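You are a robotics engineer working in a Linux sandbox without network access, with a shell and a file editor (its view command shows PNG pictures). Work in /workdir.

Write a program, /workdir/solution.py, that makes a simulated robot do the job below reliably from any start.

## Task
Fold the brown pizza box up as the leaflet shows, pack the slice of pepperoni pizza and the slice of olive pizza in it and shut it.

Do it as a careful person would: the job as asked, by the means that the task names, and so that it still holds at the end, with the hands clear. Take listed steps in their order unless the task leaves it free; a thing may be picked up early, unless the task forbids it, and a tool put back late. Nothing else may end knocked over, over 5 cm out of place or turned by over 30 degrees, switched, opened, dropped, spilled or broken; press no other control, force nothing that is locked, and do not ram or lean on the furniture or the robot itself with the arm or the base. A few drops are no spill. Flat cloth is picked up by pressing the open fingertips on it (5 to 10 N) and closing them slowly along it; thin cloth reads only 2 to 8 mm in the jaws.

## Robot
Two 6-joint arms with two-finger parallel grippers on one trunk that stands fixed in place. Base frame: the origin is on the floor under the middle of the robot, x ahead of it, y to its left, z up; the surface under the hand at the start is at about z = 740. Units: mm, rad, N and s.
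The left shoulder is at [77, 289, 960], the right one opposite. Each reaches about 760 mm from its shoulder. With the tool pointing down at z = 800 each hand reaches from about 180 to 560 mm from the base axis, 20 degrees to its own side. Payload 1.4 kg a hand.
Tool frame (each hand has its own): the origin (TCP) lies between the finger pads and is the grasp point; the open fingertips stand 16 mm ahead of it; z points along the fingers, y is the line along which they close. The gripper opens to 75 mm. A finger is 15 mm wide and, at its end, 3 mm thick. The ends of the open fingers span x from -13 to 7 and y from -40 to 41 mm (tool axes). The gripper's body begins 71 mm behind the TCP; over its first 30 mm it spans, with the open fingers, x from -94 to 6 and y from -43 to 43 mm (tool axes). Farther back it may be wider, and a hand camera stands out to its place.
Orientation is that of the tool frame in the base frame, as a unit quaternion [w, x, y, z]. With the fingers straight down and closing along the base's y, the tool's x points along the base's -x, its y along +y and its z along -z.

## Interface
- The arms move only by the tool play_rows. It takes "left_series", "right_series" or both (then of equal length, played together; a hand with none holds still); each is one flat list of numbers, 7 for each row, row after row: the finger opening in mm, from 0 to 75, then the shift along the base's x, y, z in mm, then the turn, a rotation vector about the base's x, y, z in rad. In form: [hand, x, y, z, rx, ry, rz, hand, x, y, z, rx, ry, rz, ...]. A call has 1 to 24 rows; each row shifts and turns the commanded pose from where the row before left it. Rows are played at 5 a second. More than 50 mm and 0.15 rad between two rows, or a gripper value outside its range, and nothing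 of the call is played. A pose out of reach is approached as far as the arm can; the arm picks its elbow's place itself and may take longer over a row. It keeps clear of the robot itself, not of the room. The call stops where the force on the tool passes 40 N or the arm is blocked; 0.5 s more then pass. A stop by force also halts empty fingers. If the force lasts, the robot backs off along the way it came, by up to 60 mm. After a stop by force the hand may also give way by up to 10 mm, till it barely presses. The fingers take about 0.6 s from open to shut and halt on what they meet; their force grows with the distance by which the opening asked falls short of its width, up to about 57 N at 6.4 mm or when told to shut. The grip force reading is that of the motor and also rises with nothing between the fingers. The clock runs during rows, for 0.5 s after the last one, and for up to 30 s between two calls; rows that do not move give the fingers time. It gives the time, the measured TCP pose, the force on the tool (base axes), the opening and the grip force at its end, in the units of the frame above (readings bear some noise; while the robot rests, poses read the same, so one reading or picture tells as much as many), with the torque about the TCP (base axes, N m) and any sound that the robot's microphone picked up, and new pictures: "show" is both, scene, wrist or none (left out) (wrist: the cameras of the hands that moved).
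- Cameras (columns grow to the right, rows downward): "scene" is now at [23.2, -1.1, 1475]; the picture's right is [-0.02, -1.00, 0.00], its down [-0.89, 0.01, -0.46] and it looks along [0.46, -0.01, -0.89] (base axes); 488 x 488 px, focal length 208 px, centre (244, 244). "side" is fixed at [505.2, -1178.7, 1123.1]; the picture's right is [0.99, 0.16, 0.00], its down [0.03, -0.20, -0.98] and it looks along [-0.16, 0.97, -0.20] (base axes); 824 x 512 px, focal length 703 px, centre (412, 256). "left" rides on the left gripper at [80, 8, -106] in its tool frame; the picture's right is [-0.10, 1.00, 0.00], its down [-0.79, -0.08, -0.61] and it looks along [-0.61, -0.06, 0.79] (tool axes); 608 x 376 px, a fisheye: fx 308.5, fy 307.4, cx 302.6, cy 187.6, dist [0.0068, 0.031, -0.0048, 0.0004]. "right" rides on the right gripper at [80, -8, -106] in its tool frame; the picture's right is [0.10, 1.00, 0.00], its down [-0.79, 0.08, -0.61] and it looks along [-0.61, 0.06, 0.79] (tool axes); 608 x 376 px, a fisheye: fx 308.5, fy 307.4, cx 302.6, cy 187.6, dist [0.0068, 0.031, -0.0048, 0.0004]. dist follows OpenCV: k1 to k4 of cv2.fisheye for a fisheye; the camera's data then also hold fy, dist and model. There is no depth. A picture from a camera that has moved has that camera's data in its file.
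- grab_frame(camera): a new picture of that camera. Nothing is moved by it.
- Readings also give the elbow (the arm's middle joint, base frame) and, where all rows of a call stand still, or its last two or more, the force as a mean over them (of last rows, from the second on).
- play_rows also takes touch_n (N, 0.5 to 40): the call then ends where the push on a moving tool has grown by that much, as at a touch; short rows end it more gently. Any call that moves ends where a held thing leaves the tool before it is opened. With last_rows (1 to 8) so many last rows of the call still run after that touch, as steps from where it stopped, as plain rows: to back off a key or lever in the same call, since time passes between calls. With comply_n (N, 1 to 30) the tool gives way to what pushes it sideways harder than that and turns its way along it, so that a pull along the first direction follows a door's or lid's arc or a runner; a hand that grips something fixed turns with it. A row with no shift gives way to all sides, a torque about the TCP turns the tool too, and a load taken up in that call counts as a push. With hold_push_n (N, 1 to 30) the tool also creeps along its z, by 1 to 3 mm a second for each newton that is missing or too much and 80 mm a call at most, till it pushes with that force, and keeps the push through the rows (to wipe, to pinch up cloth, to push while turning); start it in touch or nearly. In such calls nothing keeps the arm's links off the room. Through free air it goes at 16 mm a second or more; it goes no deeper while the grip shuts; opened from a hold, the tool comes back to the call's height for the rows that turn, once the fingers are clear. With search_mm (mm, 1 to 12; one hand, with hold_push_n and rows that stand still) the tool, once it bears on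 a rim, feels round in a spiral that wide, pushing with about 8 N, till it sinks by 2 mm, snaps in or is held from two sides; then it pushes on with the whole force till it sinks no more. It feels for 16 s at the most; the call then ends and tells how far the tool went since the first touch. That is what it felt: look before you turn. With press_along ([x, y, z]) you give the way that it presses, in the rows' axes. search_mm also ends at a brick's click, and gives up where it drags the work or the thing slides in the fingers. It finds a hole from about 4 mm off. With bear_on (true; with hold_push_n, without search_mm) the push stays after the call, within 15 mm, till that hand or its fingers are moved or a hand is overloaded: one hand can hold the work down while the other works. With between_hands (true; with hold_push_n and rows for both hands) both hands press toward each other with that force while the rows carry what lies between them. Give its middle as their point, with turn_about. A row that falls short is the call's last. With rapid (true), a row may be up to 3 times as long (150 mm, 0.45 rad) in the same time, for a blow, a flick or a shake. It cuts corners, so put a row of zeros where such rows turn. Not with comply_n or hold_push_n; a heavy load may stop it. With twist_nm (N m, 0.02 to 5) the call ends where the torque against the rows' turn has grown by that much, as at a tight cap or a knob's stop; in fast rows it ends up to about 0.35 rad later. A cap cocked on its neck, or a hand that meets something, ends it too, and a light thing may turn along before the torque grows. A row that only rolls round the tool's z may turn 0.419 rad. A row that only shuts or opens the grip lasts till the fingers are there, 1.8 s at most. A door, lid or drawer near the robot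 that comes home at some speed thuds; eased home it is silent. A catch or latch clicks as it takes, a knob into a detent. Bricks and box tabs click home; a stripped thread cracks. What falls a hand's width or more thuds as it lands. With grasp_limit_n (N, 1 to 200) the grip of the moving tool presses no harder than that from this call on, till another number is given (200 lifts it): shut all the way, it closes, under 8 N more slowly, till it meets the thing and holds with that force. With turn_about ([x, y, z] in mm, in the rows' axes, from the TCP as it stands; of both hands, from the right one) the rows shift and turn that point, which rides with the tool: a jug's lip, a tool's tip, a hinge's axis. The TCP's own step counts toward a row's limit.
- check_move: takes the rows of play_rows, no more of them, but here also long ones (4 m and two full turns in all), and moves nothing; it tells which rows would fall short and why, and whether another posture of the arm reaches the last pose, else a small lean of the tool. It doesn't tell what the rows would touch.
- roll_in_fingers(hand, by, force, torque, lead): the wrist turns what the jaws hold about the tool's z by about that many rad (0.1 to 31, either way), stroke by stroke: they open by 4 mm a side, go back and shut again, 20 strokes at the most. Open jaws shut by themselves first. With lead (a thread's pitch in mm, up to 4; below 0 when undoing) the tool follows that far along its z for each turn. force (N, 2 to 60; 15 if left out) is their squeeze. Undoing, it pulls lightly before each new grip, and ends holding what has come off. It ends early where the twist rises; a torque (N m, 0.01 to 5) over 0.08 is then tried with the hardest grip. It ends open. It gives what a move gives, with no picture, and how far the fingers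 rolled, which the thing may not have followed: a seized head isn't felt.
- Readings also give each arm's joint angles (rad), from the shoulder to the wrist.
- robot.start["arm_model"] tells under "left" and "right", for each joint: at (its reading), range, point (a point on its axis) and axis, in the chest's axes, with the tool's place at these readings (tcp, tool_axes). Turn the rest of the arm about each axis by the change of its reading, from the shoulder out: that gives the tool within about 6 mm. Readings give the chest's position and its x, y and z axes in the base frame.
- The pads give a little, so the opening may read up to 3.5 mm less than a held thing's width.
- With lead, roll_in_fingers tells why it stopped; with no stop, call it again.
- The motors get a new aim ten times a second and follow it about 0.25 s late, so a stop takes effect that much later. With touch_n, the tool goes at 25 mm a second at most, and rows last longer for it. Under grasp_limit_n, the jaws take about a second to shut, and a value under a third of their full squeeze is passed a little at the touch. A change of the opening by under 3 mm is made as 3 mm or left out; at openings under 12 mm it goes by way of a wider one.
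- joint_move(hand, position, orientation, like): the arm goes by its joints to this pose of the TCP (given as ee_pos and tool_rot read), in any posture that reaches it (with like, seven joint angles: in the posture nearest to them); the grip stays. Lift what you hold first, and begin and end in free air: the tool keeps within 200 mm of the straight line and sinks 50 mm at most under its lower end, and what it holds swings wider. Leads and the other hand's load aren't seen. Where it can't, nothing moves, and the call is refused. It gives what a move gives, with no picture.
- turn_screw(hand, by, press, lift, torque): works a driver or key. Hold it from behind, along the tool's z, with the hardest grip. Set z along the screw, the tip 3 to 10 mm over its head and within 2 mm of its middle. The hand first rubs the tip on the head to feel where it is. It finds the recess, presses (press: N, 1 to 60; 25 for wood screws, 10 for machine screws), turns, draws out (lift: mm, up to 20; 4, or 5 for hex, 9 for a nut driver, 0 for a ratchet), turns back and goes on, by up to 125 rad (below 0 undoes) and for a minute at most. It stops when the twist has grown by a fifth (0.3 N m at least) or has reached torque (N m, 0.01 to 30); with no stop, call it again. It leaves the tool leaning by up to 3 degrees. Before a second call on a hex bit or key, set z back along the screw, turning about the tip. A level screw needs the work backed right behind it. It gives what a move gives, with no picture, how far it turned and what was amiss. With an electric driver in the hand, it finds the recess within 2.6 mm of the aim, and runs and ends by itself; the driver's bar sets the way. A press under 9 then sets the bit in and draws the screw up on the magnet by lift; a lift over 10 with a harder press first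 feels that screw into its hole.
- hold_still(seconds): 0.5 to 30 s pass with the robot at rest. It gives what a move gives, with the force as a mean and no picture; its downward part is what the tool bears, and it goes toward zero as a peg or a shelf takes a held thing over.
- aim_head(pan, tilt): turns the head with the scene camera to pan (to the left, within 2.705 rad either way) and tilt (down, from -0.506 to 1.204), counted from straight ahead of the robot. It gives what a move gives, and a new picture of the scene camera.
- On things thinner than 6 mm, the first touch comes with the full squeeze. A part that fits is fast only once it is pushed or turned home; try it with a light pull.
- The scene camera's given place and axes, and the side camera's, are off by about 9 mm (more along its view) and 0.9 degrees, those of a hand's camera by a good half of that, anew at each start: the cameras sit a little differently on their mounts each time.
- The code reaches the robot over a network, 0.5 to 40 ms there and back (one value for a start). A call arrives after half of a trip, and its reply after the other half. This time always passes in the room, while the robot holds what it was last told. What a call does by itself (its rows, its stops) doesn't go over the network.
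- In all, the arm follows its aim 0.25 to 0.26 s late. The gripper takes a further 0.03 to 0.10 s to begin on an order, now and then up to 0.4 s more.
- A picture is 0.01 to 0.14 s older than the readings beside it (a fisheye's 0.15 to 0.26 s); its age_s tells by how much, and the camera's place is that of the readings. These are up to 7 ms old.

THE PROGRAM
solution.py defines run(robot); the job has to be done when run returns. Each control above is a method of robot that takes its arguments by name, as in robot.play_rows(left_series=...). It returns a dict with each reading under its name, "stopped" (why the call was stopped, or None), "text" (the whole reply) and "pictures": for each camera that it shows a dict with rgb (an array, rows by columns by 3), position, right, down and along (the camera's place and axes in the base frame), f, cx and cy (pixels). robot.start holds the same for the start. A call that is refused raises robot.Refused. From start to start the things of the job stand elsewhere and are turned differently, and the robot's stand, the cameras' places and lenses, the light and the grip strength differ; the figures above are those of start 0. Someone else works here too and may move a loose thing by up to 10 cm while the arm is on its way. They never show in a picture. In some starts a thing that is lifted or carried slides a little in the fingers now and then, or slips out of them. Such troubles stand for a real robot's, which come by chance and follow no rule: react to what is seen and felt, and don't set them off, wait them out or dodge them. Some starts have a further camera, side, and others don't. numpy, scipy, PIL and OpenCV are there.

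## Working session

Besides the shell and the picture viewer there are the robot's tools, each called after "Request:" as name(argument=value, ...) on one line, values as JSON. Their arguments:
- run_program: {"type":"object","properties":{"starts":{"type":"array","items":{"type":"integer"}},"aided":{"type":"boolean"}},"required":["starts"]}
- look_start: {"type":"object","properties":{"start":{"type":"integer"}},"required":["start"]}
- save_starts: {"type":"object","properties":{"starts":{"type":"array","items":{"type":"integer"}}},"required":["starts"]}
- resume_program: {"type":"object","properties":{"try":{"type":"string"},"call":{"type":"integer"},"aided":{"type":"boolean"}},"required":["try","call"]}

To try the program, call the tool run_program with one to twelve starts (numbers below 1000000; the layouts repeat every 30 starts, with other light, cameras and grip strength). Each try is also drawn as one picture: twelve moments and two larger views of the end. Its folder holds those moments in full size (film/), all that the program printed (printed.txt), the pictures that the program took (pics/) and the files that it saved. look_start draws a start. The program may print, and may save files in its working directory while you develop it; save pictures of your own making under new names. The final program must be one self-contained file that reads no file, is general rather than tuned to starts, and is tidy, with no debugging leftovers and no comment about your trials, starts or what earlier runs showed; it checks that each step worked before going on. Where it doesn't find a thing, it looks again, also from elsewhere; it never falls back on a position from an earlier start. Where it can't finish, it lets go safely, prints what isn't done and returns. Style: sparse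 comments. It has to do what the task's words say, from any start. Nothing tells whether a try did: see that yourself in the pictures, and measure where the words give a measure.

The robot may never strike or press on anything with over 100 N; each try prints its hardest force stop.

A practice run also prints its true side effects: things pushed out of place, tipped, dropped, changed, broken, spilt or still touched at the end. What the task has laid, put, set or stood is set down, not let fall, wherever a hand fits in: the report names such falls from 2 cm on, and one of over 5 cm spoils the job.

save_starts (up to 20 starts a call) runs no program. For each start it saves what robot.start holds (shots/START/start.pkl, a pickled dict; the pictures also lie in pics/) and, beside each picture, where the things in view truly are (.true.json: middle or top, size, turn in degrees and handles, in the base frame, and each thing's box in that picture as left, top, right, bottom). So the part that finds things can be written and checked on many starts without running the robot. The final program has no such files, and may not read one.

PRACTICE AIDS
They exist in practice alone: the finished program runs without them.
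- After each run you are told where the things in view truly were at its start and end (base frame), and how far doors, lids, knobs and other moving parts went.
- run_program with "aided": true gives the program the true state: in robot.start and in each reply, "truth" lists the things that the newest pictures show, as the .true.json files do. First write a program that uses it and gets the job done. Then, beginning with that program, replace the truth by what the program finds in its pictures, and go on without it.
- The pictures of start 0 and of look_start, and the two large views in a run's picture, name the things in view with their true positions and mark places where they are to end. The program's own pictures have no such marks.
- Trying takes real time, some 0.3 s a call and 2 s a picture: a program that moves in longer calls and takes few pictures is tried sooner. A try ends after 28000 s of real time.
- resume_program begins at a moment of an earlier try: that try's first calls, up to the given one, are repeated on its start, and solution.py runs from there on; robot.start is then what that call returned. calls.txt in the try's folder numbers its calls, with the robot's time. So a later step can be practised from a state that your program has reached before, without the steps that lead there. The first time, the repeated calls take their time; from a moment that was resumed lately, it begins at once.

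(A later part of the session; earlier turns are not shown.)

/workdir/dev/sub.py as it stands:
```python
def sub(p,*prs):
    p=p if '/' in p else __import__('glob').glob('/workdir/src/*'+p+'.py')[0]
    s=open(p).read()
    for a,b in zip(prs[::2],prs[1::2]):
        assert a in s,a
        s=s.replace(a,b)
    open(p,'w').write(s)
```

```bash
cd /workdir && cat dev/harness.py dev/mk.sh dev/sum.sh dev/lg.sh
```

```text
import pickle,time,os,builtins,traceback
np.set_printoptions(precision=1,suppress=True,linewidth=200)
def print(*a,**k):
    with open('log.txt','a') as f: builtins.print(*a,file=f)
TN={'front':'front wall','top':'wall top','inner':'inner wall','back':'back wall','lid':'lid','flap':'lid flap'}
for _s,_n in((1,'right'),(-1,'left')):
    TN.update({('side',_s):_n+' side',('front ear',_s):_n+' front ear',('back ear',_s):_n+' back ear',('wing',_s):_n+' lid wing'})
def short(n): return n if isinstance(n,str) else ''.join(w[0] for w in n[0].split())+('+' if n[1]>0 else '-')
class Abort(Exception): pass
class Spy:
    KNOWN=('stopped','text','clock','truth','pictures','taken','chest','head pan','left_','right_','left joints allow','right joints allow','stops so far')
    def __init__(s,robot,n=0):
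        s.r=robot;s.start=robot.start;s.Refused=robot.Refused;s.n=n;s.A={};s.job=None;s.note(robot.start)
    def note(s,r):
        s.clock=r.get('clock',0);s.last=r;s.T={t['name']:t for t in r.get('truth',[])}
        s.live={h:s.T['brown pizza box '+TN[h]]['now'] for h in HINGES if 'brown pizza box '+TN[h] in s.T}
        ch={h:v for h,v in s.live.items() if abs(v-s.A.get(h,0))>1.5};s.A.update(ch);return ch
    def place(s):
        b=s.T.get('brown pizza box')
        if not b: return None
        a=[(np.array(s.T['brown pizza box '+TN[h]]['pivot'][:2]),PANELS[h][1][:2]) for h in('front','back',('side',1),('side',-1)) if h in s.live]+[(np.array(b['centre'][:2]),np.zeros(2))]
        return least_squares(lambda x:np.r_[np.concatenate([x[:2]+turn(Z,x[2])[:2,:2]@q-p for p,q in a]),deg(x[2])-b['yaw']],[*b['centre'][:2],rad(b['yaw'])]).x
    def __getattr__(s,name):
        f=getattr(s.r,name)
        def g(**kw):
            try: r=f(**kw)
            except s.Refused as e:
                print('! refused',name,e);raise
            s.n+=1;ch=s.note(r)
            if r.get('stopped'): print(f'! {s.n}',r['stopped'][:110])
            for k in r:
                if not k.startswith(s.KNOWN): print(f'! {s.n}',k,str(r[k])[:120])
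            if name=='play_rows' and s.job:
                st=[x for x in traceback.extract_stack()[:-2] if x.name not in('settle','visit','look','glance','viewpoint','insist')][-1];b=s.T.get('brown pizza box',{});B=turn(Z,s.job.box.x[2]);o=''
                for a in s.job.arms.values():
                    a.read(r)
                    if a.side+'_series' in kw: o+=f" {a.side[0]}{np.round((a.pose()[0]-vec(*s.job.box.x[:2],741.4))@B)} lag{a.lag()@B} w{a.width} g{r.get(a.side+'_grip_force')} F{np.round(a.force@B)}"
                print(f'    {s.n} {st.name}:{st.lineno}{re.sub(r"  +"," ",o)} |',' '.join(f'{short(h)}={v:.0f}' for h,v in ch.items()),*map(int,b.get('centre',[])),b.get('yaw'),b.get('tilt'))
            if STRICT and ('held thing' not in (r.get('stopped') or 'held thing') or any('out of reach' in k for k in r)): raise Abort('stop')
            return r
        return g
class Dev(Job):
    offset=None
    def picture(s,camera):
        v=super().picture(camera);r=s.robot;os.makedirs('v',exist_ok=True);pic=dict(r.last['pictures'][camera]);cv2.imwrite(f'v/{r.n:04d}_{camera}.jpg',pic.pop('rgb')[...,::-1],[1,97,cv2.IMWRITE_JPEG_SAMPLING_FACTOR,0x111111])
        v.rec=dict(n=r.n,cam=camera,pic=pic,x=s.box.x.copy(),cov=s.box.cov.astype('f8'),arms={k:(a.q,a.drift,a.width) for k,a in s.arms.items()},live=r.live,A=dict(r.A),place=r.place(),offset=s.offset,T={k:t for k,t in r.T.items() if 'pizza box ' not in k or 'leaflet' in k},by=[x.name for x in traceback.extract_stack()[-6:-1] if x.name!='glance'],hinges=None)
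        pickle.dump(v.rec,open(f'v/{r.n:04d}.pkl','wb'));return v
    def track(s,view,hinges=(),held=False):
        view.rec.update(hinges=hinges,held=held,fixed=set(s.box.fixed));pickle.dump(view.rec,open(f'v/{view.rec["n"]:04d}.pkl','wb'))
        w=s.box.locate(view,hinges,held);ok=w>0.3;r=s.robot;o=f'  L{r.n} {view.name[0]} {"ok" if ok else "NO"}{w:.2f}';t=r.place();bad=False
        if t is not None and s.offset is not None:
            e=(s.box.place-t-s.offset)*vec(1,1,57.3);o+=f' e{e}'
            if np.abs(e*vec(1,1,2)).max()>7:
                bad=True
                if RESCUE: s.box.adopt(np.r_[t+s.offset,s.box.folds,view.rec['x'][17:]],s.box.cov)
        for h,v in r.live.items():
            d=s.box.angle(h)-v
            if h in hinges or abs(d)>4: o+=f' {short(h)}={v:.0f}{d:+.0f}'
            if abs(d)>4:
                bad|=abs(d)>9
                if RESCUE: s.box.expect(h,v,1.5)
        print(o,'BAD' if bad else '');return ok or RESCUE
    def true_slice(s,kind):
        t=s.robot.T.get(f'slice of {kind} pizza')
        if t is None or s.offset is None: return None
        p=vec(*t['centre'][:2],0)-vec(*s.origin[:2],0);return vec(*(turn(Z,s.offset[2])@p)[:2]+s.origin[:2]+s.offset[:2],rad(t['yaw'])+s.offset[2])
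    def survey(s):
        ok=super().survey();print('  survey',ok);r=s.robot;t=r.place()
        if t is not None: s.origin=t;s.offset=s.box.place-t;print('  offset',s.offset*vec(1,1,57.3))
        print('  box',s.box.place*vec(1,1,57.3),'board',s.board*vec(1,1,57.3),'leaflet',s.things['leaflet'][0],'edge',s.edge[0][0].round(),s.edge[1]);return ok
    def prepare(s,*a,**k):
        t=time.process_time();o=super().prepare(*a,**k);n=len(o)//2
        print('  plan',s.box.place*vec(1,1,57.3),*[f'{x.side[0]}:{type(w).__name__}'+','.join(f'{k[:3]}{np.round(v)}' for k,v in vars(w).items() if k in('offset','flip','pitch','along','lean','heading','twist','grip','berth','cost')) for x,w in zip(o[:n],o[n:])],f'{time.process_time()-t:.0f}s');return o
    def carry(s,arm,way,path):
        print('  carry',arm.side[0],getattr(way,'wall','drag'),path[0]*vec(1,1,57.3),path[-1]*vec(1,1,57.3));super().carry(arm,way,path)
    def report(s,what,e):
        print('!',s.robot.n,'FAILED',str(e)[:50],*[f'{x.name}:{x.lineno}' for x in traceback.extract_tb(e.__traceback__)][1:])
        if STRICT: raise Abort('failed')
    def check_surroundings(s,views):
        old=s.board,s.leaflet;super().check_surroundings(views)
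        for n,a,b in zip(('board','leaflet'),old,(s.board,s.leaflet)):
            if a is not None and a is not b: print('!',s.robot.n,'MOVED',n,a,b)
def flat(o): return {k:v for k,v in vars(o).items() if k not in('robot','arms','left','right','box','chain','planner')}
def run(robot):
    spy=Spy(robot);first=0;key=tuple(robot.start['left_joint angles'])+tuple(robot.start['right_joint angles'])+(robot.start['clock'],)
    if robot.start['clock']>1:
        import glob
        C=[pickle.load(open(f,'rb')) for f in glob.glob('/workdir/runs/*/ck*.key')];_,run_,k=min((np.abs(np.array(c[0])-key).sum(),c[1],c[2]) for c in C)
        f=[f for f in glob.glob('/workdir/runs/*/ck*.key') if pickle.load(open(f,'rb'))[1:]==(run_,k)][0]
        spy.n,first,spy.start,spy.A,D=pickle.load(open(f[:-3]+'pkl','rb'));job=Dev(spy);print('RESUMED',f)
        for o,d in zip((job,job.left,job.right,job.box),D): vars(o).update(d)
    else: job=Dev(spy)
    real=find_slice
    def spied(view,kind,floor,*a):
        p,m=real(view,kind,floor,*a);t=job.true_slice(kind);e=None if t is None else vec(*(p-t)[:2],deg(wrap(p[2]-t[2])));print(f'  S{spy.n}',kind,p*vec(1,1,57.3),f'{m:.2f}',e)
        return (t,1) if RESCUE and t is not None and np.abs(e).max()>14 else (p,m)
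    globals()['find_slice']=spied
    spy.job=job;uid=time.time()
    try:
        for i,step in enumerate(job.steps()):
            if i<first: continue
            if i>=LAST: break
            if i>first:
                job.left.wait(1);job.play();r=spy.last
                pickle.dump((tuple(r['left_joint angles'])+tuple(r['right_joint angles'])+(r['clock'],),uid,i),open(f'ck{i}.key','wb'))
                pickle.dump((spy.n,i,dict(spy.start,pictures={k:dict(p,rgb=p['rgb'][:2,:2]) for k,p in spy.start['pictures'].items()}),spy.A,[flat(o) for o in(job,job.left,job.right,job.box)]),open(f'ck{i}.pkl','wb'))
            print(f'STEP {i} call {spy.n} {spy.clock:.0f}s cpu{time.process_time():.0f}',step[0]);job.achieve(*step)
        job.finish()
        print('END done',spy.n,spy.clock)
    except Exception as e:
        print('END',spy.n,repr(e),[f'{x.name}:{x.lineno}' for x in traceback.extract_tb(e.__traceback__)][1:])
        if not STRICT: job.finish()
    spy.grab_frame(camera='scene');print('FINAL',' '.join(f'{short(h)}={v:.0f}' for h,v in {**spy.A,**spy.live}.items()))
#!/bin/bash
# usage: mk.sh 'STRICT=1;RESCUE=1;LAST=99'
cd /workdir; { echo "import os;os.environ['OPENBLAS_NUM_THREADS']='1'"; for f in src/[a-y]_*.py dev/harness.py; do cat $f; echo; echo; done; echo "STRICT=1;RESCUE=1;LAST=99;$1"; } > solution.py; python3 -c "import solution"
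#!/bin/bash
for r in /workdir/runs/$1*; do echo "== $(basename $r) $(grep '^STEP' $r/log.txt | awk '{printf "%s:%s ", $2, $4}')"; grep '^!\|^END\|^FINAL' $r/log.txt | sed 's/<run_path>.//; s/(the readings are.*\[/[/; s/(the readings are.*//; s/; the commanded pose.*//; s/the force on the tool passed its limit/F/; s/stopped in row/row/; s/.achieve:[0-9]*., //' | grep -v "FAILED Failed: row" | cut -c1-${2:-130} | awk -v n=${3:-12} '{a[NR]=$0} END{for(i=1;i<=NR;i++) if(i<=n-2||i>NR-2) print a[i]}'; done
#!/bin/bash
# lg.sh run-glob from to
awk -v a=$2 -v b=$3 '{n=$1; if($1=="!")n=$2; if($1 ~ /^L[0-9]/)n=substr($1,2); if(n+0>=a && n+0<=b) print}' /workdir/runs/$1/log.txt | sed 's/^ *//; s/\. / /g; s/\.\]/]/g; s/\[ /[/g' | cut -c1-${4:-170}
```

```bash
cd /workdir && sed -n 330,352p src/g_job.py; cat src/b_arm.py src/d_rig.py
```

```text
        holder.withdraw(65, 35)
        self.play()
        for hinge, angle in zip(("top", "inner", *SIDES, *FRONT_EARS), (60, 13, 80, 86, 107, 95)):
            self.box.expect(hinge, angle, 4)
        self.box.loosen(2)
        self.pinch(holder, hold, SIDES[0], 8, held=True)
        holder.line(holder.pose()[0] - 2 * Z, push=spin @ vec(0, -3, -20), rows=4)
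        for hinge, angle in zip(("top", SIDES[0], FRONT_EARS[0]), (73, 90, 90)):
            self.box.expect(hinge, angle, 3)
        self.glance(arm, held=True)
        for angle in range(70, 161, 10):
            self.move(arm, way.rolled(angle), rows=3)
            arm.wait(1)
        self.play(grasp_limit_n=25)
        for _ in range(4):
            self.move(arm, way.squeezing(3, arm.width + 3), rows=3)
            for share in np.linspace(0.2, 1, 5):
                self.move(arm, way.squeezing(3 - 7 * share, arm.width * (1 - share)), rows=2)
                arm.wait(2)
            self.play(grasp_limit_n=40)
            if arm.width < 10.5:
                break
        self.move(arm, way.squeezing(-1, 0), rows=2)
LINK_MASS = vec(1.47, 0.98, 0.47, 0.40, 0.75)
STIFFNESS = vec(80, 80, 80, 10, 10, 10) * 1e3
JOINT_MARGIN = vec(0.1, 0.1, 0.1, 0.08, 0.1, 0.06)
HOME = vec(0.4, 0.7, 1.5, 0.9, 1.57, 0.0)


class Arm:
    """One arm: its error model, its planned rows, and the pose that it was last told."""

    # Joint offsets, joint gains, backlash, shift of the base, shift and turn of the camera.
    MEAN = np.r_[np.zeros(12), vec(-3, -1, 0, -1, 0, -1.5) / 1e3, np.zeros(9)]
    SPREAD = np.r_[vec(20, 25, 25, 45, 45, 50) / 1e3, np.full(6, 0.01), np.full(6, 0.0012),
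                   2, 2, 4, np.full(3, 6.0), np.full(3, 0.009)]

    def __init__(self, start, side):
        self.side, self.sign = side, 1 if side == "left" else -1
        self.chain = Chain(start, side)
        self.errors = self.MEAN.copy()
        self.read(start)
        self.told = self.chain.pose(self.q)
        self.q_told, self.q_plan = self.q.copy(), self.q.copy()
        self.drift, self.trail, self.rows = np.zeros(6), np.zeros((2, 6)), []
        self.opening, self.push, self.load = 75.0, np.zeros(6), None
        view = View(start["pictures"][side], side)
        w, x, y, z = start[side + "_tool_rot"]
        r = Rotation.from_quat([x, y, z, w]).as_matrix()
        self.mount = r.T @ (view.p - start[side + "_ee_pos"]) - TIP * Z, r.T @ view.r

    def read(self, reply):
        self.q = np.array(reply[self.side + "_joint angles"])[JOINTS]
        self.width = reply[self.side + "_width"]
        self.force = vec(*reply.get(self.side + "_mean force", reply[self.side + "_force"]))

    def true_joints(self, q, errors):
        return q + errors[:6] + errors[6:12] * (q - HOME) + errors[12:18] * self.drift

    def pose(self, q=None, errors=None):
        errors = self.errors if errors is None else errors
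        p, r = self.chain.pose(self.true_joints(self.q if q is None else q, errors))
        return p + errors[18:21], r

    def lag(self):
        return self.pose(self.q_plan)[0] - self.pose()[0]

    def balls(self, q, opening=None):
        opening = self.opening if opening is None else opening
        return self.chain.balls(self.true_joints(q, self.errors), opening) + self.errors[18:21]

    def camera(self, q=None, errors=None):
        errors = self.errors if errors is None else errors
        p, r = self.pose(q, errors)
        return p + r @ (self.mount[0] + errors[21:24]), r @ rot_exp(errors[24:]) @ self.mount[1]

    def solve(self, p, r):
        """Joint readings for stacked true poses, and the room (rad) to the nearest limit."""
        e, chain = self.errors, self.chain
        q, spare = chain.solve(p - e[18:21], r)
        q = (q - self.true_joints(np.zeros(6), e)) / (1 + e[6:12])
        room = np.minimum(q - chain.low, chain.high - q) - JOINT_MARGIN
        return q, np.minimum(room.min(-1), (spare - 6) / 100)

    def dead_band(self, q):
        """How far each joint trails its aim through friction."""
        p, r, points, axes = self.chain.frames(q)
        centres = np.vstack([(points[1:4] + points[2:5]) / 2, points[5], p + r @ vec(-35, 0, -100)])
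        load = abs(LINK_MASS @ cross(centres - points[1], 9.81e-3 * Z) @ axes[1])
        return vec(5, 3 + 2.1 * load, 15, 13, 10, 9) / 1e3

    def lead(self, q):
        band = self.dead_band(q) + np.where(self.drift > 0, *self.trail)
        return self.drift * band + self.chain.torques(q, self.push) / STIFFNESS

    def last_aim(self):
        return self.rows[-1][0] if self.rows else self.q_told

    def add_aim(self, aim):
        aim = np.clip(aim, self.chain.low + 0.03, self.chain.high - 0.03)
        last = self.last_aim()
        (p0, r0), (p1, r1) = self.chain.pose(last), self.chain.pose(aim)
        count = int(max(norm(p1 - p0) / 45, norm(rot_log(r1 @ r0.T)) / 0.135)) + 1
        self.rows += [(last + (aim - last) * (i + 1) / count, self.opening) for i in range(count)]

    def add(self, q):
        self.drift = np.clip(self.drift + (q - self.q_plan) / 0.002, -1, 1)
        self.q_plan = q
        self.add_aim(q + self.lead(q))

    def line(self, p=None, r=None, opening=None, push=None, step=30.0, rows=1):
        """Plan a straight move of the fingertips; push is the force to press with at its end."""
        p0, r0 = self.pose(self.q_plan)
        p, r = p0 if p is None else p, r0 if r is None else r
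        spin = rot_log(r @ r0.T)
        pushes = self.push, self.push if push is None else np.r_[push, 0, 0, 0][:6]
        openings = self.opening, self.opening if opening is None else opening
        harder = norm(pushes[1][:3]) - norm(pushes[0][:3])
        count = int(np.ceil(max(rows, norm(p - p0) / step, norm(spin) / 0.11, harder / 3)))
        for t in np.arange(1, count + 1) / count:
            self.push = pushes[0] + (pushes[1] - pushes[0]) * t
            self.opening = openings[0] + (openings[1] - openings[0]) * t
            q, room = self.solve(p0 + (p - p0) * t, rot_exp(spin * t) @ r0)
            if room < -0.25:
                raise Failed(f"a pose is out of the {self.side} arm's reach")
            self.add(q)

    def shift(self, by, **options):
        self.line(self.pose(self.q_plan)[0] + by, **options)

    def withdraw(self, distance, opening=None):
        """Stop pressing, open, and draw the fingers back along themselves."""
        self.line(push=np.zeros(3), rows=2)
        if opening is not None:
            self.grip(opening)
        self.shift(-distance * self.pose(self.q_plan)[1][:, 2], step=15)

    def retreat(self):
        """Let go and draw back as far as the arm can, along the fingers and then upward."""
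        with suppress(Failed):
            self.withdraw(30, min(75, self.width + 25) if self.width > 1.5 else None)
        with suppress(Failed):
            self.shift(45 * Z, step=15)

    def grip(self, opening, rows=3):
        self.opening = opening
        self.wait(rows)

    def wait(self, rows):
        self.rows += [(self.last_aim(), self.opening)] * rows

    def trim(self):
        """Learn from what the joints still lack, and plan a row that takes it up."""
        error = self.q_plan - self.q
        self.trail += np.array([self.drift > 0.9, self.drift < -0.9]) * error * self.drift
        self.trail = np.clip(self.trail, -0.4 * self.dead_band(self.q), 0.6 * self.dead_band(self.q))
        self.drift = np.where(np.abs(error) > 0.003, np.sign(error), self.drift)
        self.add_aim(self.q_plan + self.lead(self.q_plan))

    def series(self, count):
        self.wait(max(0, count - len(self.rows)))
        values = []
        for self.q_told, opening in self.rows[:count]:
            p, r = self.chain.pose(self.q_told)
            shift = p - TIP * r[:, 2] - self.told[0] + TIP * self.told[1][:, 2]
            values += [np.clip(opening, 0, 75), *shift, *rot_log(r @ self.told[1].T)]
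            self.told = p, r
        del self.rows[:count]
        return [float(v) for v in values]

    def resume(self, rows):
        """Go on with these rows from where a stop has left the arm."""
        aim, opening = rows[0]
        self.rows = [(q, opening) for q in np.linspace(self.q_told, aim, 9)[1:]] + rows[1:]

    def forget_plan(self):
        self.rows, self.push, self.drift = [], np.zeros(6), np.zeros(6)
        self.q_plan = self.q.copy()
def attitude(heading, lean=(0, 0), pitch=0):
    """The tool pointing down; the wrist goes over by lean, and back from its heading by pitch."""
    over = rot_exp(rad(vec(-lean[1], lean[0], 0)))
    return over @ turn(Z, rad(heading)) @ DOWN @ turn(Y, -rad(pitch))


def block(p, r, low, high):
    low, high = vec(*low), vec(*high)
    return p + r @ (low + high) / 2, r, (high - low) / 2


def gap(balls, radii, blocks):
    """The least distance between each stack of balls and some blocks."""
    least = np.full(balls.shape[:-2], 1e3)
    for centre, r, half in blocks:
        d = np.abs((balls - centre) @ r) - half
        far = norm(np.maximum(d, 0), axis=-1) + np.minimum(d.max(-1), 0) - radii
        least = np.minimum(least, far.min(-1))
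    return least


def gap_between(a, b):
    square = dot(a, a)[..., None] + dot(b, b)[..., None, :] - 2 * a @ b.swapaxes(-1, -2)
    return (np.sqrt(np.abs(square)) - Chain.RADII[:, None] - Chain.RADII).min((-1, -2))


def card_blocks(frames):
    return [block(p, r, PANELS[name][3].min(0) - 1.4 * Z, PANELS[name][3].max(0) + 1.4 * Z)
            for name, (p, r) in frames.items()]


TRUNK = [block(np.zeros(3), np.eye(3), (-165, -435, 793), (165, 435, 860)),
         block(np.zeros(3), np.eye(3), (-100, -350, 860), (105, 350, 1500))]
TOP = block(np.zeros(3), np.eye(3), (0, -1e3, 0), (1e3, 1e3, TABLE))
SOFT = 4
PARKED = vec(-0.7, 0.05, 1.75, 1.34, 1.57, -0.7)
FINGER = np.vstack([grid((8, -8), (-2, 5), [2]), grid((8, -52), (-2, 24), [-48]),
                    grid((8, -94), (-2, 36), [-68])])


class Rig:
    """Both arms and the cameras."""

    def __init__(self, robot):
        self.robot = robot
        self.left, self.right = Arm(robot.start, "left"), Arm(robot.start, "right")
        self.arms = {"left": self.left, "right": self.right}
        self.box = Tracker(self.arms)
        self.things, self.edge, self.clicks = {}, (np.zeros(3), -X), 0
        self.random = np.random.default_rng(1)

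    def other(self, arm):
        return self.right if arm is self.left else self.left

    def room(self, arm, q):
        """How much more than the usual distance the arm keeps from everything."""
        other, true = self.other(arm), arm.balls(q)
        told = arm.chain.balls(q, arm.opening)
        return np.min([
            gap(told[..., :-6, :], Chain.RADII[:-6], TRUNK) - 22,
            gap_between(told, other.chain.balls(other.last_aim(), other.opening)) - 35,
            gap_between(true, other.balls(other.q_plan)) - 25,
            gap(true, Chain.RADII, [TOP, *self.things.values(), *card_blocks(self.box.frames())]) - 30],
            axis=0)

    def route(self, arm, goal):
        """Plan a clear way to some joint angles."""
        start, share = arm.q_plan, np.linspace(0, 1, 16)[:, None]
        ends = np.minimum(self.room(arm, np.array([start, goal])) - 3, 0)
        allowed = np.r_[ends[0] * (1 - share[:, 0]), ends[1] * share[:, 0]]
        for spread in (0.1, 0.25, 0.5, 0.8):
            stray = self.random.normal(0, spread, (120, 6)) * self.random.random((120, 1)) ** 0.5
            stray[0] = 0
            via = np.clip((start + goal) / 2 + stray, arm.chain.low + 0.25, arm.chain.high - 0.25)
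            ways = np.concatenate([start + (via - start)[:, None] * share,
                                   via[:, None] + (goal - via)[:, None] * share], 1)
            clear = (self.room(arm, ways) >= allowed).all(1)
            if clear.any():
                best = via[np.where(clear, norm(stray, axis=1), np.inf).argmin()]
                for a, b in ((start, best), (best, goal)):
                    count = int(np.abs(b - a).max() / 0.1) + 1
                    for t in np.arange(1, count + 1) / count:
                        arm.add(a + (b - a) * t)
                return
        raise Failed(f"there is no clear way for the {arm.side} arm")

    def play(self, **options):
        while any(arm.rows for arm in self.arms.values()):
            moving = {arm: list(arm.rows) for arm in self.arms.values() if arm.rows}
            count = min(24, max(len(rows) for rows in moving.values()))
            series = {arm.side + "_series": arm.series(count) for arm in moving}
            try:
                reply = self.read(self.robot.play_rows(**series, **options))
            except self.robot.Refused as refusal:
                reply = {"stopped": str(refusal)}
            if reply["stopped"] or any("out of reach" in key for key in reply):
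                loose = re.search(r"row (\d+).*held thing left", reply["stopped"] or "")
                if not loose or any(arm.load for arm in moving):
                    for arm in self.arms.values():
                        self.take_up(arm)
                        arm.forget_plan()
                    raise Failed(reply["stopped"] or "an arm fell short")
                for arm in self.arms.values():
                    rest = moving.get(arm, [])[int(loose[1]) - 1:] or [(arm.q_told, arm.opening)]
                    self.take_up(arm)
                    arm.resume(rest)

    def take_up(self, arm):
        """After a stop, tell the arm the pose that it has, so that its aim is known again."""
        arm.q_told = np.clip(arm.q, arm.chain.low + 0.03, arm.chain.high - 0.03)
        p, r = arm.told = arm.chain.pose(arm.q_told)
        with suppress(self.robot.Refused):
            self.read(self.robot.joint_move(
                hand=arm.side, position=(p - TIP * r[:, 2]).tolist(), like=np.insert(arm.q, 2, 0).tolist(),
                orientation=np.roll(Rotation.from_matrix(r).as_quat(), 1).tolist()))

    def read(self, reply):
        for arm in self.arms.values():
            arm.read(reply)
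        self.clicks += str(reply.get("heard")).count("click")
        return reply

    def settle(self, arm, within=1.5):
        self.play()
        for _ in range(3):
            if norm(arm.lag()) < within:
                break
            arm.trim()
            arm.wait(1)
            self.play()

    def insist(self, *arms):
        """Push a little harder where the card holds the fingers back."""
        self.play()
        for _ in range(2):
            if max(norm(arm.lag()) for arm in arms) < 3:
                break
            for arm in arms:
                force = np.clip(arm.push[:3] + arm.lag() * vec(0.17, 0.17, 0.35), -7, 7)
                arm.line(push=np.r_[force, arm.push[3:]])
                arm.wait(1)
            self.play()

    def clench(self, arm, force=200):
        """Shut the fingers till they meet something or each other."""
        for _ in range(8):
            before = arm.width
            arm.grip(0, 4)
            self.play(grasp_limit_n=force)
            if arm.width < 3.5 or abs(arm.width - before) < 1:
                break

    def move(self, arm, pose, place=None, **pace):
        pose = pose.at(self.box.place if place is None else place)
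        arm.line(pose.p, pose.r, pose.opening, pose.push, **pace)

    def visit(self, arm, pose, place=None):
        pose = pose.at(self.box.place if place is None else place)
        goal, room = arm.solve(pose.p, pose.r)
        if room < -0.25:
            raise Failed(f"a pose is out of the {arm.side} arm's reach")
        arm.push, arm.opening = np.zeros(6), pose.opening
        self.play()
        self.route(arm, goal)
        self.play(grasp_limit_n=SOFT if arm.load else 200)

    def park(self, arm):
        if np.abs(arm.q_plan - PARKED).max() > 0.02:
            arm.push = np.zeros(6)
            self.route(arm, PARKED)
            self.play()

    def picture(self, camera):
        """A new picture, in which the robot's own parts are marked."""
        view = self.box.aim(View(self.robot.grab_frame(camera=camera)["pictures"][camera], camera))
        around = unit(grid(*[(-1, 0, 1)] * 3))
        for arm in self.arms.values():
            p, r = arm.pose()
            for side in (1, -1):
                view.paint(view.free, p + (FINGER + arm.width / 2 * Y) * vec(1, side, 1) @ r.T, 0)
            view.paint(view.free, p + grid((8, -45, -96), (-68, 0, 68), (-68, -90)) @ r.T, 0)
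            if arm.side != camera:
                balls = arm.balls(arm.q)[:, None] + around * (Chain.RADII[:, None, None] + 4)
                upper = arm.chain.frames(arm.q)[2][1:3, None] + 48 * around
                for part in (balls[8:13], balls[12:15], balls[[12, 15, 16, 17]], balls[17:23], upper):
                    view.paint(view.free, part.reshape(-1, 3), 0)
        return view
```

```bash
cd /workdir && cat src/c_find.py dev/sub.py
```

```text
BOARD = vec(70, 120, 12)
SHEET = vec(135, 210, 265)
SLICE_TOP, SLICE_LENGTH, SLICE_TAPER = 12.0, 99.0, rad(18.5)
TOPPINGS = np.array([[0, -9, 0], [-11.5, 16.5, 0], [10.5, 14.5, 0]])


def grid(*axes):
    return np.stack(np.meshgrid(*axes, indexing="ij"), -1).reshape(-1, len(axes)).astype(float)


def placed(places, points):
    """Points of a thing in the base frame, for stacked places (x, y, turn) on the table."""
    x, y, angle = (np.asarray(places)[..., i, None] for i in range(3))
    c, s, (u, v, w) = np.cos(angle), np.sin(angle), points.T
    return np.stack([x + c * u - s * v, y + s * u + c * v, TABLE + w + 0 * x], -1)


def within(frame, place):
    """A place as seen from another one."""
    return (place - frame) @ turn(Z, frame[2])


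def apart(a, b):
    return np.hypot(norm((a - b)[..., :2], axis=-1), 150 * wrap((a - b)[..., 2]))


def best_place(score, seeds, spread, known=None):
    """Climb from the best seeds to the highest score; a known place stays unless clearly beaten."""
    random = np.random.default_rng(0)
    marks = np.concatenate([score(part) for part in np.array_split(seeds, len(seeds) // 1000 + 1)])
    places = seeds[np.argsort(-marks)[:16]]
    for share in 0.62 ** np.arange(8):
        strays = np.r_[np.zeros((1, 3)), random.normal(0, share, (40, 3)) * spread]
        tried = places[:, None] + strays
        marks = score(tried)
        keep = np.argsort(-marks.max(1))[:len(places) * 2 // 3 + 1]
        places = tried[keep, marks[keep].argmax(1)]
    if known is not None and marks.max() < max(score(known) + 0.3, 0.55):
        return known, score(known)
    return places[0], marks.max()


def contrast(view, image, inner, outer):
    """A score of places: how much more the image holds at the inner points than at the outer."""
    def mean(places, points):
        return view.pick(image, placed(places, points)).mean(-1)

    return lambda places: (mean(places, inner) - mean(places, outer)) / 2


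def find_box(view, folds):
    shadow = np.zeros((200, 200), "u1")
    for name, (p, r) in panel_frames(None, folds).items():
        corners = p + PANELS[name][3] @ r.T
        cv2.fillPoly(shadow, [np.int32(np.round(corners[:, :2] / 5 + 100))], 1)
    depth = cv2.blur(shadow.astype("f4"), (11, 11))
    inner, outer = (np.c_[np.argwhere(band)[::13, ::-1] * 5.0 - 500, np.zeros(-(-band.sum() // 13))]
                    for band in ((shadow > 0) & (depth < 0.99), (shadow == 0) & (depth > 0.01)))
    seeds = grid(np.arange(175, 700, 30), np.arange(-500, 550, 30), rad(np.arange(-180, 180, 10)))
    return best_place(contrast(view, view.brown, inner, outer), seeds, vec(12, 12, 0.07))


def find_board(view, frames, known=None):
    brown = view.brown.copy()
    for name, (p, r) in frames.items():
        view.paint(brown, p + PANELS[name][3] @ r.T, 0)
    spots = grid(np.arange(-77, 78, 14), np.arange(-127.5, 128, 15), BOARD[2:])
    depth = (BOARD - np.abs(spots))[:, :2].min(1)
    score = contrast(view, brown, spots[(depth > 0) & (depth < 25)], spots[depth < 0])
    seeds = grid(np.arange(175, 800, 25), np.arange(-550, 550, 25), rad(np.arange(0, 180, 18)))
    return best_place(score, seeds, vec(10, 10, 0.12), known)


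def find_leaflet(views, known=None):
    """The middle of the foot of the white sheet that leans beyond the work."""
    rim = np.array([[t, side, 0, side] for t in np.linspace(0.05, 0.9, 7) for side in (-1, 1)]
                   + [[0, t, -1, 0] for t in np.linspace(-0.95, 0.95, 16)]
                   + [[1, t, 1, 0] for t in np.linspace(-0.9, 0.9, 6)])
    plane = np.array([SHEET * vec(1, 0, 1), SHEET * Y])
    spots, out = rim[:, :2] @ plane, rim[:, 2:] @ unit(plane)
    whites = [np.where(view.free & (view.brown < 0), np.log(view.smooth.min(2) + 10), np.nan)
              for view in views]

    def score(places):
        total = 0
        for view, white in zip(views, whites):
            for width in (5, 14):
                inner, outer = (view.pick(white, placed(places, spots + side * width * out), np.nan)
                                for side in (-1, 1))
                total += np.nan_to_num(np.clip((inner - outer) / 0.2, -0.3, 1)).mean(-1) / 2
        return total

    seeds = grid(np.arange(400, 900, 20), np.arange(-400, 600, 40), rad(np.arange(-48, 49, 6)))
    return best_place(score, seeds, vec(10, 20, 0.05), known)


def board_block(place):
    return block(vec(*place[:2], TABLE), turn(Z, place[2]), -BOARD, BOARD + SLICE_TOP * Z)


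def leaflet_block(place):
    r = turn(Z, place[2]) @ turn(Y, np.arctan2(SHEET[0], SHEET[2]))
    return block(vec(*place[:2], TABLE), r, (-6, -SHEET[1] - 15, 0), (150, SHEET[1] + 15, 305))


def find_table_edge(views, middle, out, least):
    """The first long straight edge that lies at least so far out from a point: a point, a normal."""
    reach, found = np.arange(least, least + 260, 3.0), []
    for angle in rad(np.arange(-12, 12.1, 1)):
        normal = turn(Z, angle) @ out
        lines = (middle + reach[:, None, None] * normal
                 + np.linspace(-300, 300, 60)[:, None] * cross(Z, normal))
        steps = []
        for view in views:
            light = np.where(view.free & (view.brown < 0.5), np.log(view.smooth[..., 2] + 10), np.nan)
            inner = view.pick(light, lines - 6 * normal, np.nan)
            outer = view.pick(np.where(view.free, np.log(view.smooth[..., 2] + 10), np.nan),
                              lines + 6 * normal, np.nan)
            steps.append(np.abs(inner - outer))
        steps = np.hstack(steps)
        share = (steps > 0.12).sum(1) / (np.isfinite(steps).sum(1) + 6)
        found += [(far - 60 * mark, far, angle) for far, mark in zip(reach, share) if mark > 0.45]
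    _, far, angle = min(found, default=(0, least, 0))
    normal = turn(Z, angle) @ out
    return middle + far * normal, normal


def slice_pattern(kind):
    """Points on a slice's top, and how light its cheese, crust and toppings are there."""
    spots = grid(np.arange(-33, 34, 2.2), np.arange(-48, 50, 2.2), [0])
    tipped = spots + Y * SLICE_LENGTH / 2
    radius = norm(tipped, axis=1)
    beyond = np.abs(tipped[:, 0]) * np.cos(SLICE_TAPER) - tipped[:, 1] * np.sin(SLICE_TAPER)
    nearest = norm(spots[:, None] - TOPPINGS, axis=2).min(1)
    topping = nearest < 9.5 if kind == "pepperoni" else np.abs(nearest - 4.4) < 2
    light = np.where(topping, -1.3, np.interp(radius, [81, 83, 86, 89], [0, -0.9, -0.8, -0.35]))
    keep = (beyond < -1) & (radius < 95)
    return spots[keep], unit(light[keep] - light[keep].mean())


def find_slice(view, kind, floor, middle, span):
    """The place of a slice that lies on a floor of that height, and how well it matches."""
    spots, pattern = slice_pattern(kind)
    spots = spots + Z * (floor + SLICE_TOP)
    green = np.log(view.smooth[..., 1] + 10)
    steps = np.arange(-span, span, 2.0)
    ground = grid(middle[0] + steps, middle[1] + steps, [TABLE + floor + SLICE_TOP])
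    flat = view.pick(np.where(view.free, green, 0), ground).reshape(len(steps), -1)
    dark = cv2.morphologyEx(flat, cv2.MORPH_BLACKHAT, np.ones((15, 15), "u1"))
    dark = gaussian_filter(dark, 2.5)
    peaks = np.where(dark == cv2.dilate(dark, np.ones((7, 7), "u1")), dark, 0).ravel()
    seeds = [[*(ground[i] - turn(Z, angle) @ TOPPINGS[0])[:2], angle]
             for i in np.argsort(-peaks)[:40] for angle in rad(np.arange(-180, 180, 10))]

    def score(places):
        seen = view.pick(green, placed(places, spots))
        seen = seen - seen.mean(-1, keepdims=True)
        return seen @ pattern / np.sqrt(dot(seen, seen) + 0.01 * len(spots))

    return best_place(score, np.array(seeds), vec(2, 2, 0.08))
def sub(p,*prs):
    p=p if '/' in p else __import__('glob').glob('/workdir/src/*'+p+'.py')[0]
    s=open(p).read()
    for a,b in zip(prs[::2],prs[1::2]):
        assert a in s,a
        s=s.replace(a,b)
    open(p,'w').write(s)
```

```bash
cd /workdir && python3 - <<'E'
import sys;sys.path.insert(0,'dev')
from sub import sub
sub('job','if mark > 0.5:\n                return scene','if mark > 0.33:\n                return scene')
E
dev/mk.sh 'STRICT=0;RESCUE=0'
```

```text
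(no output)
```

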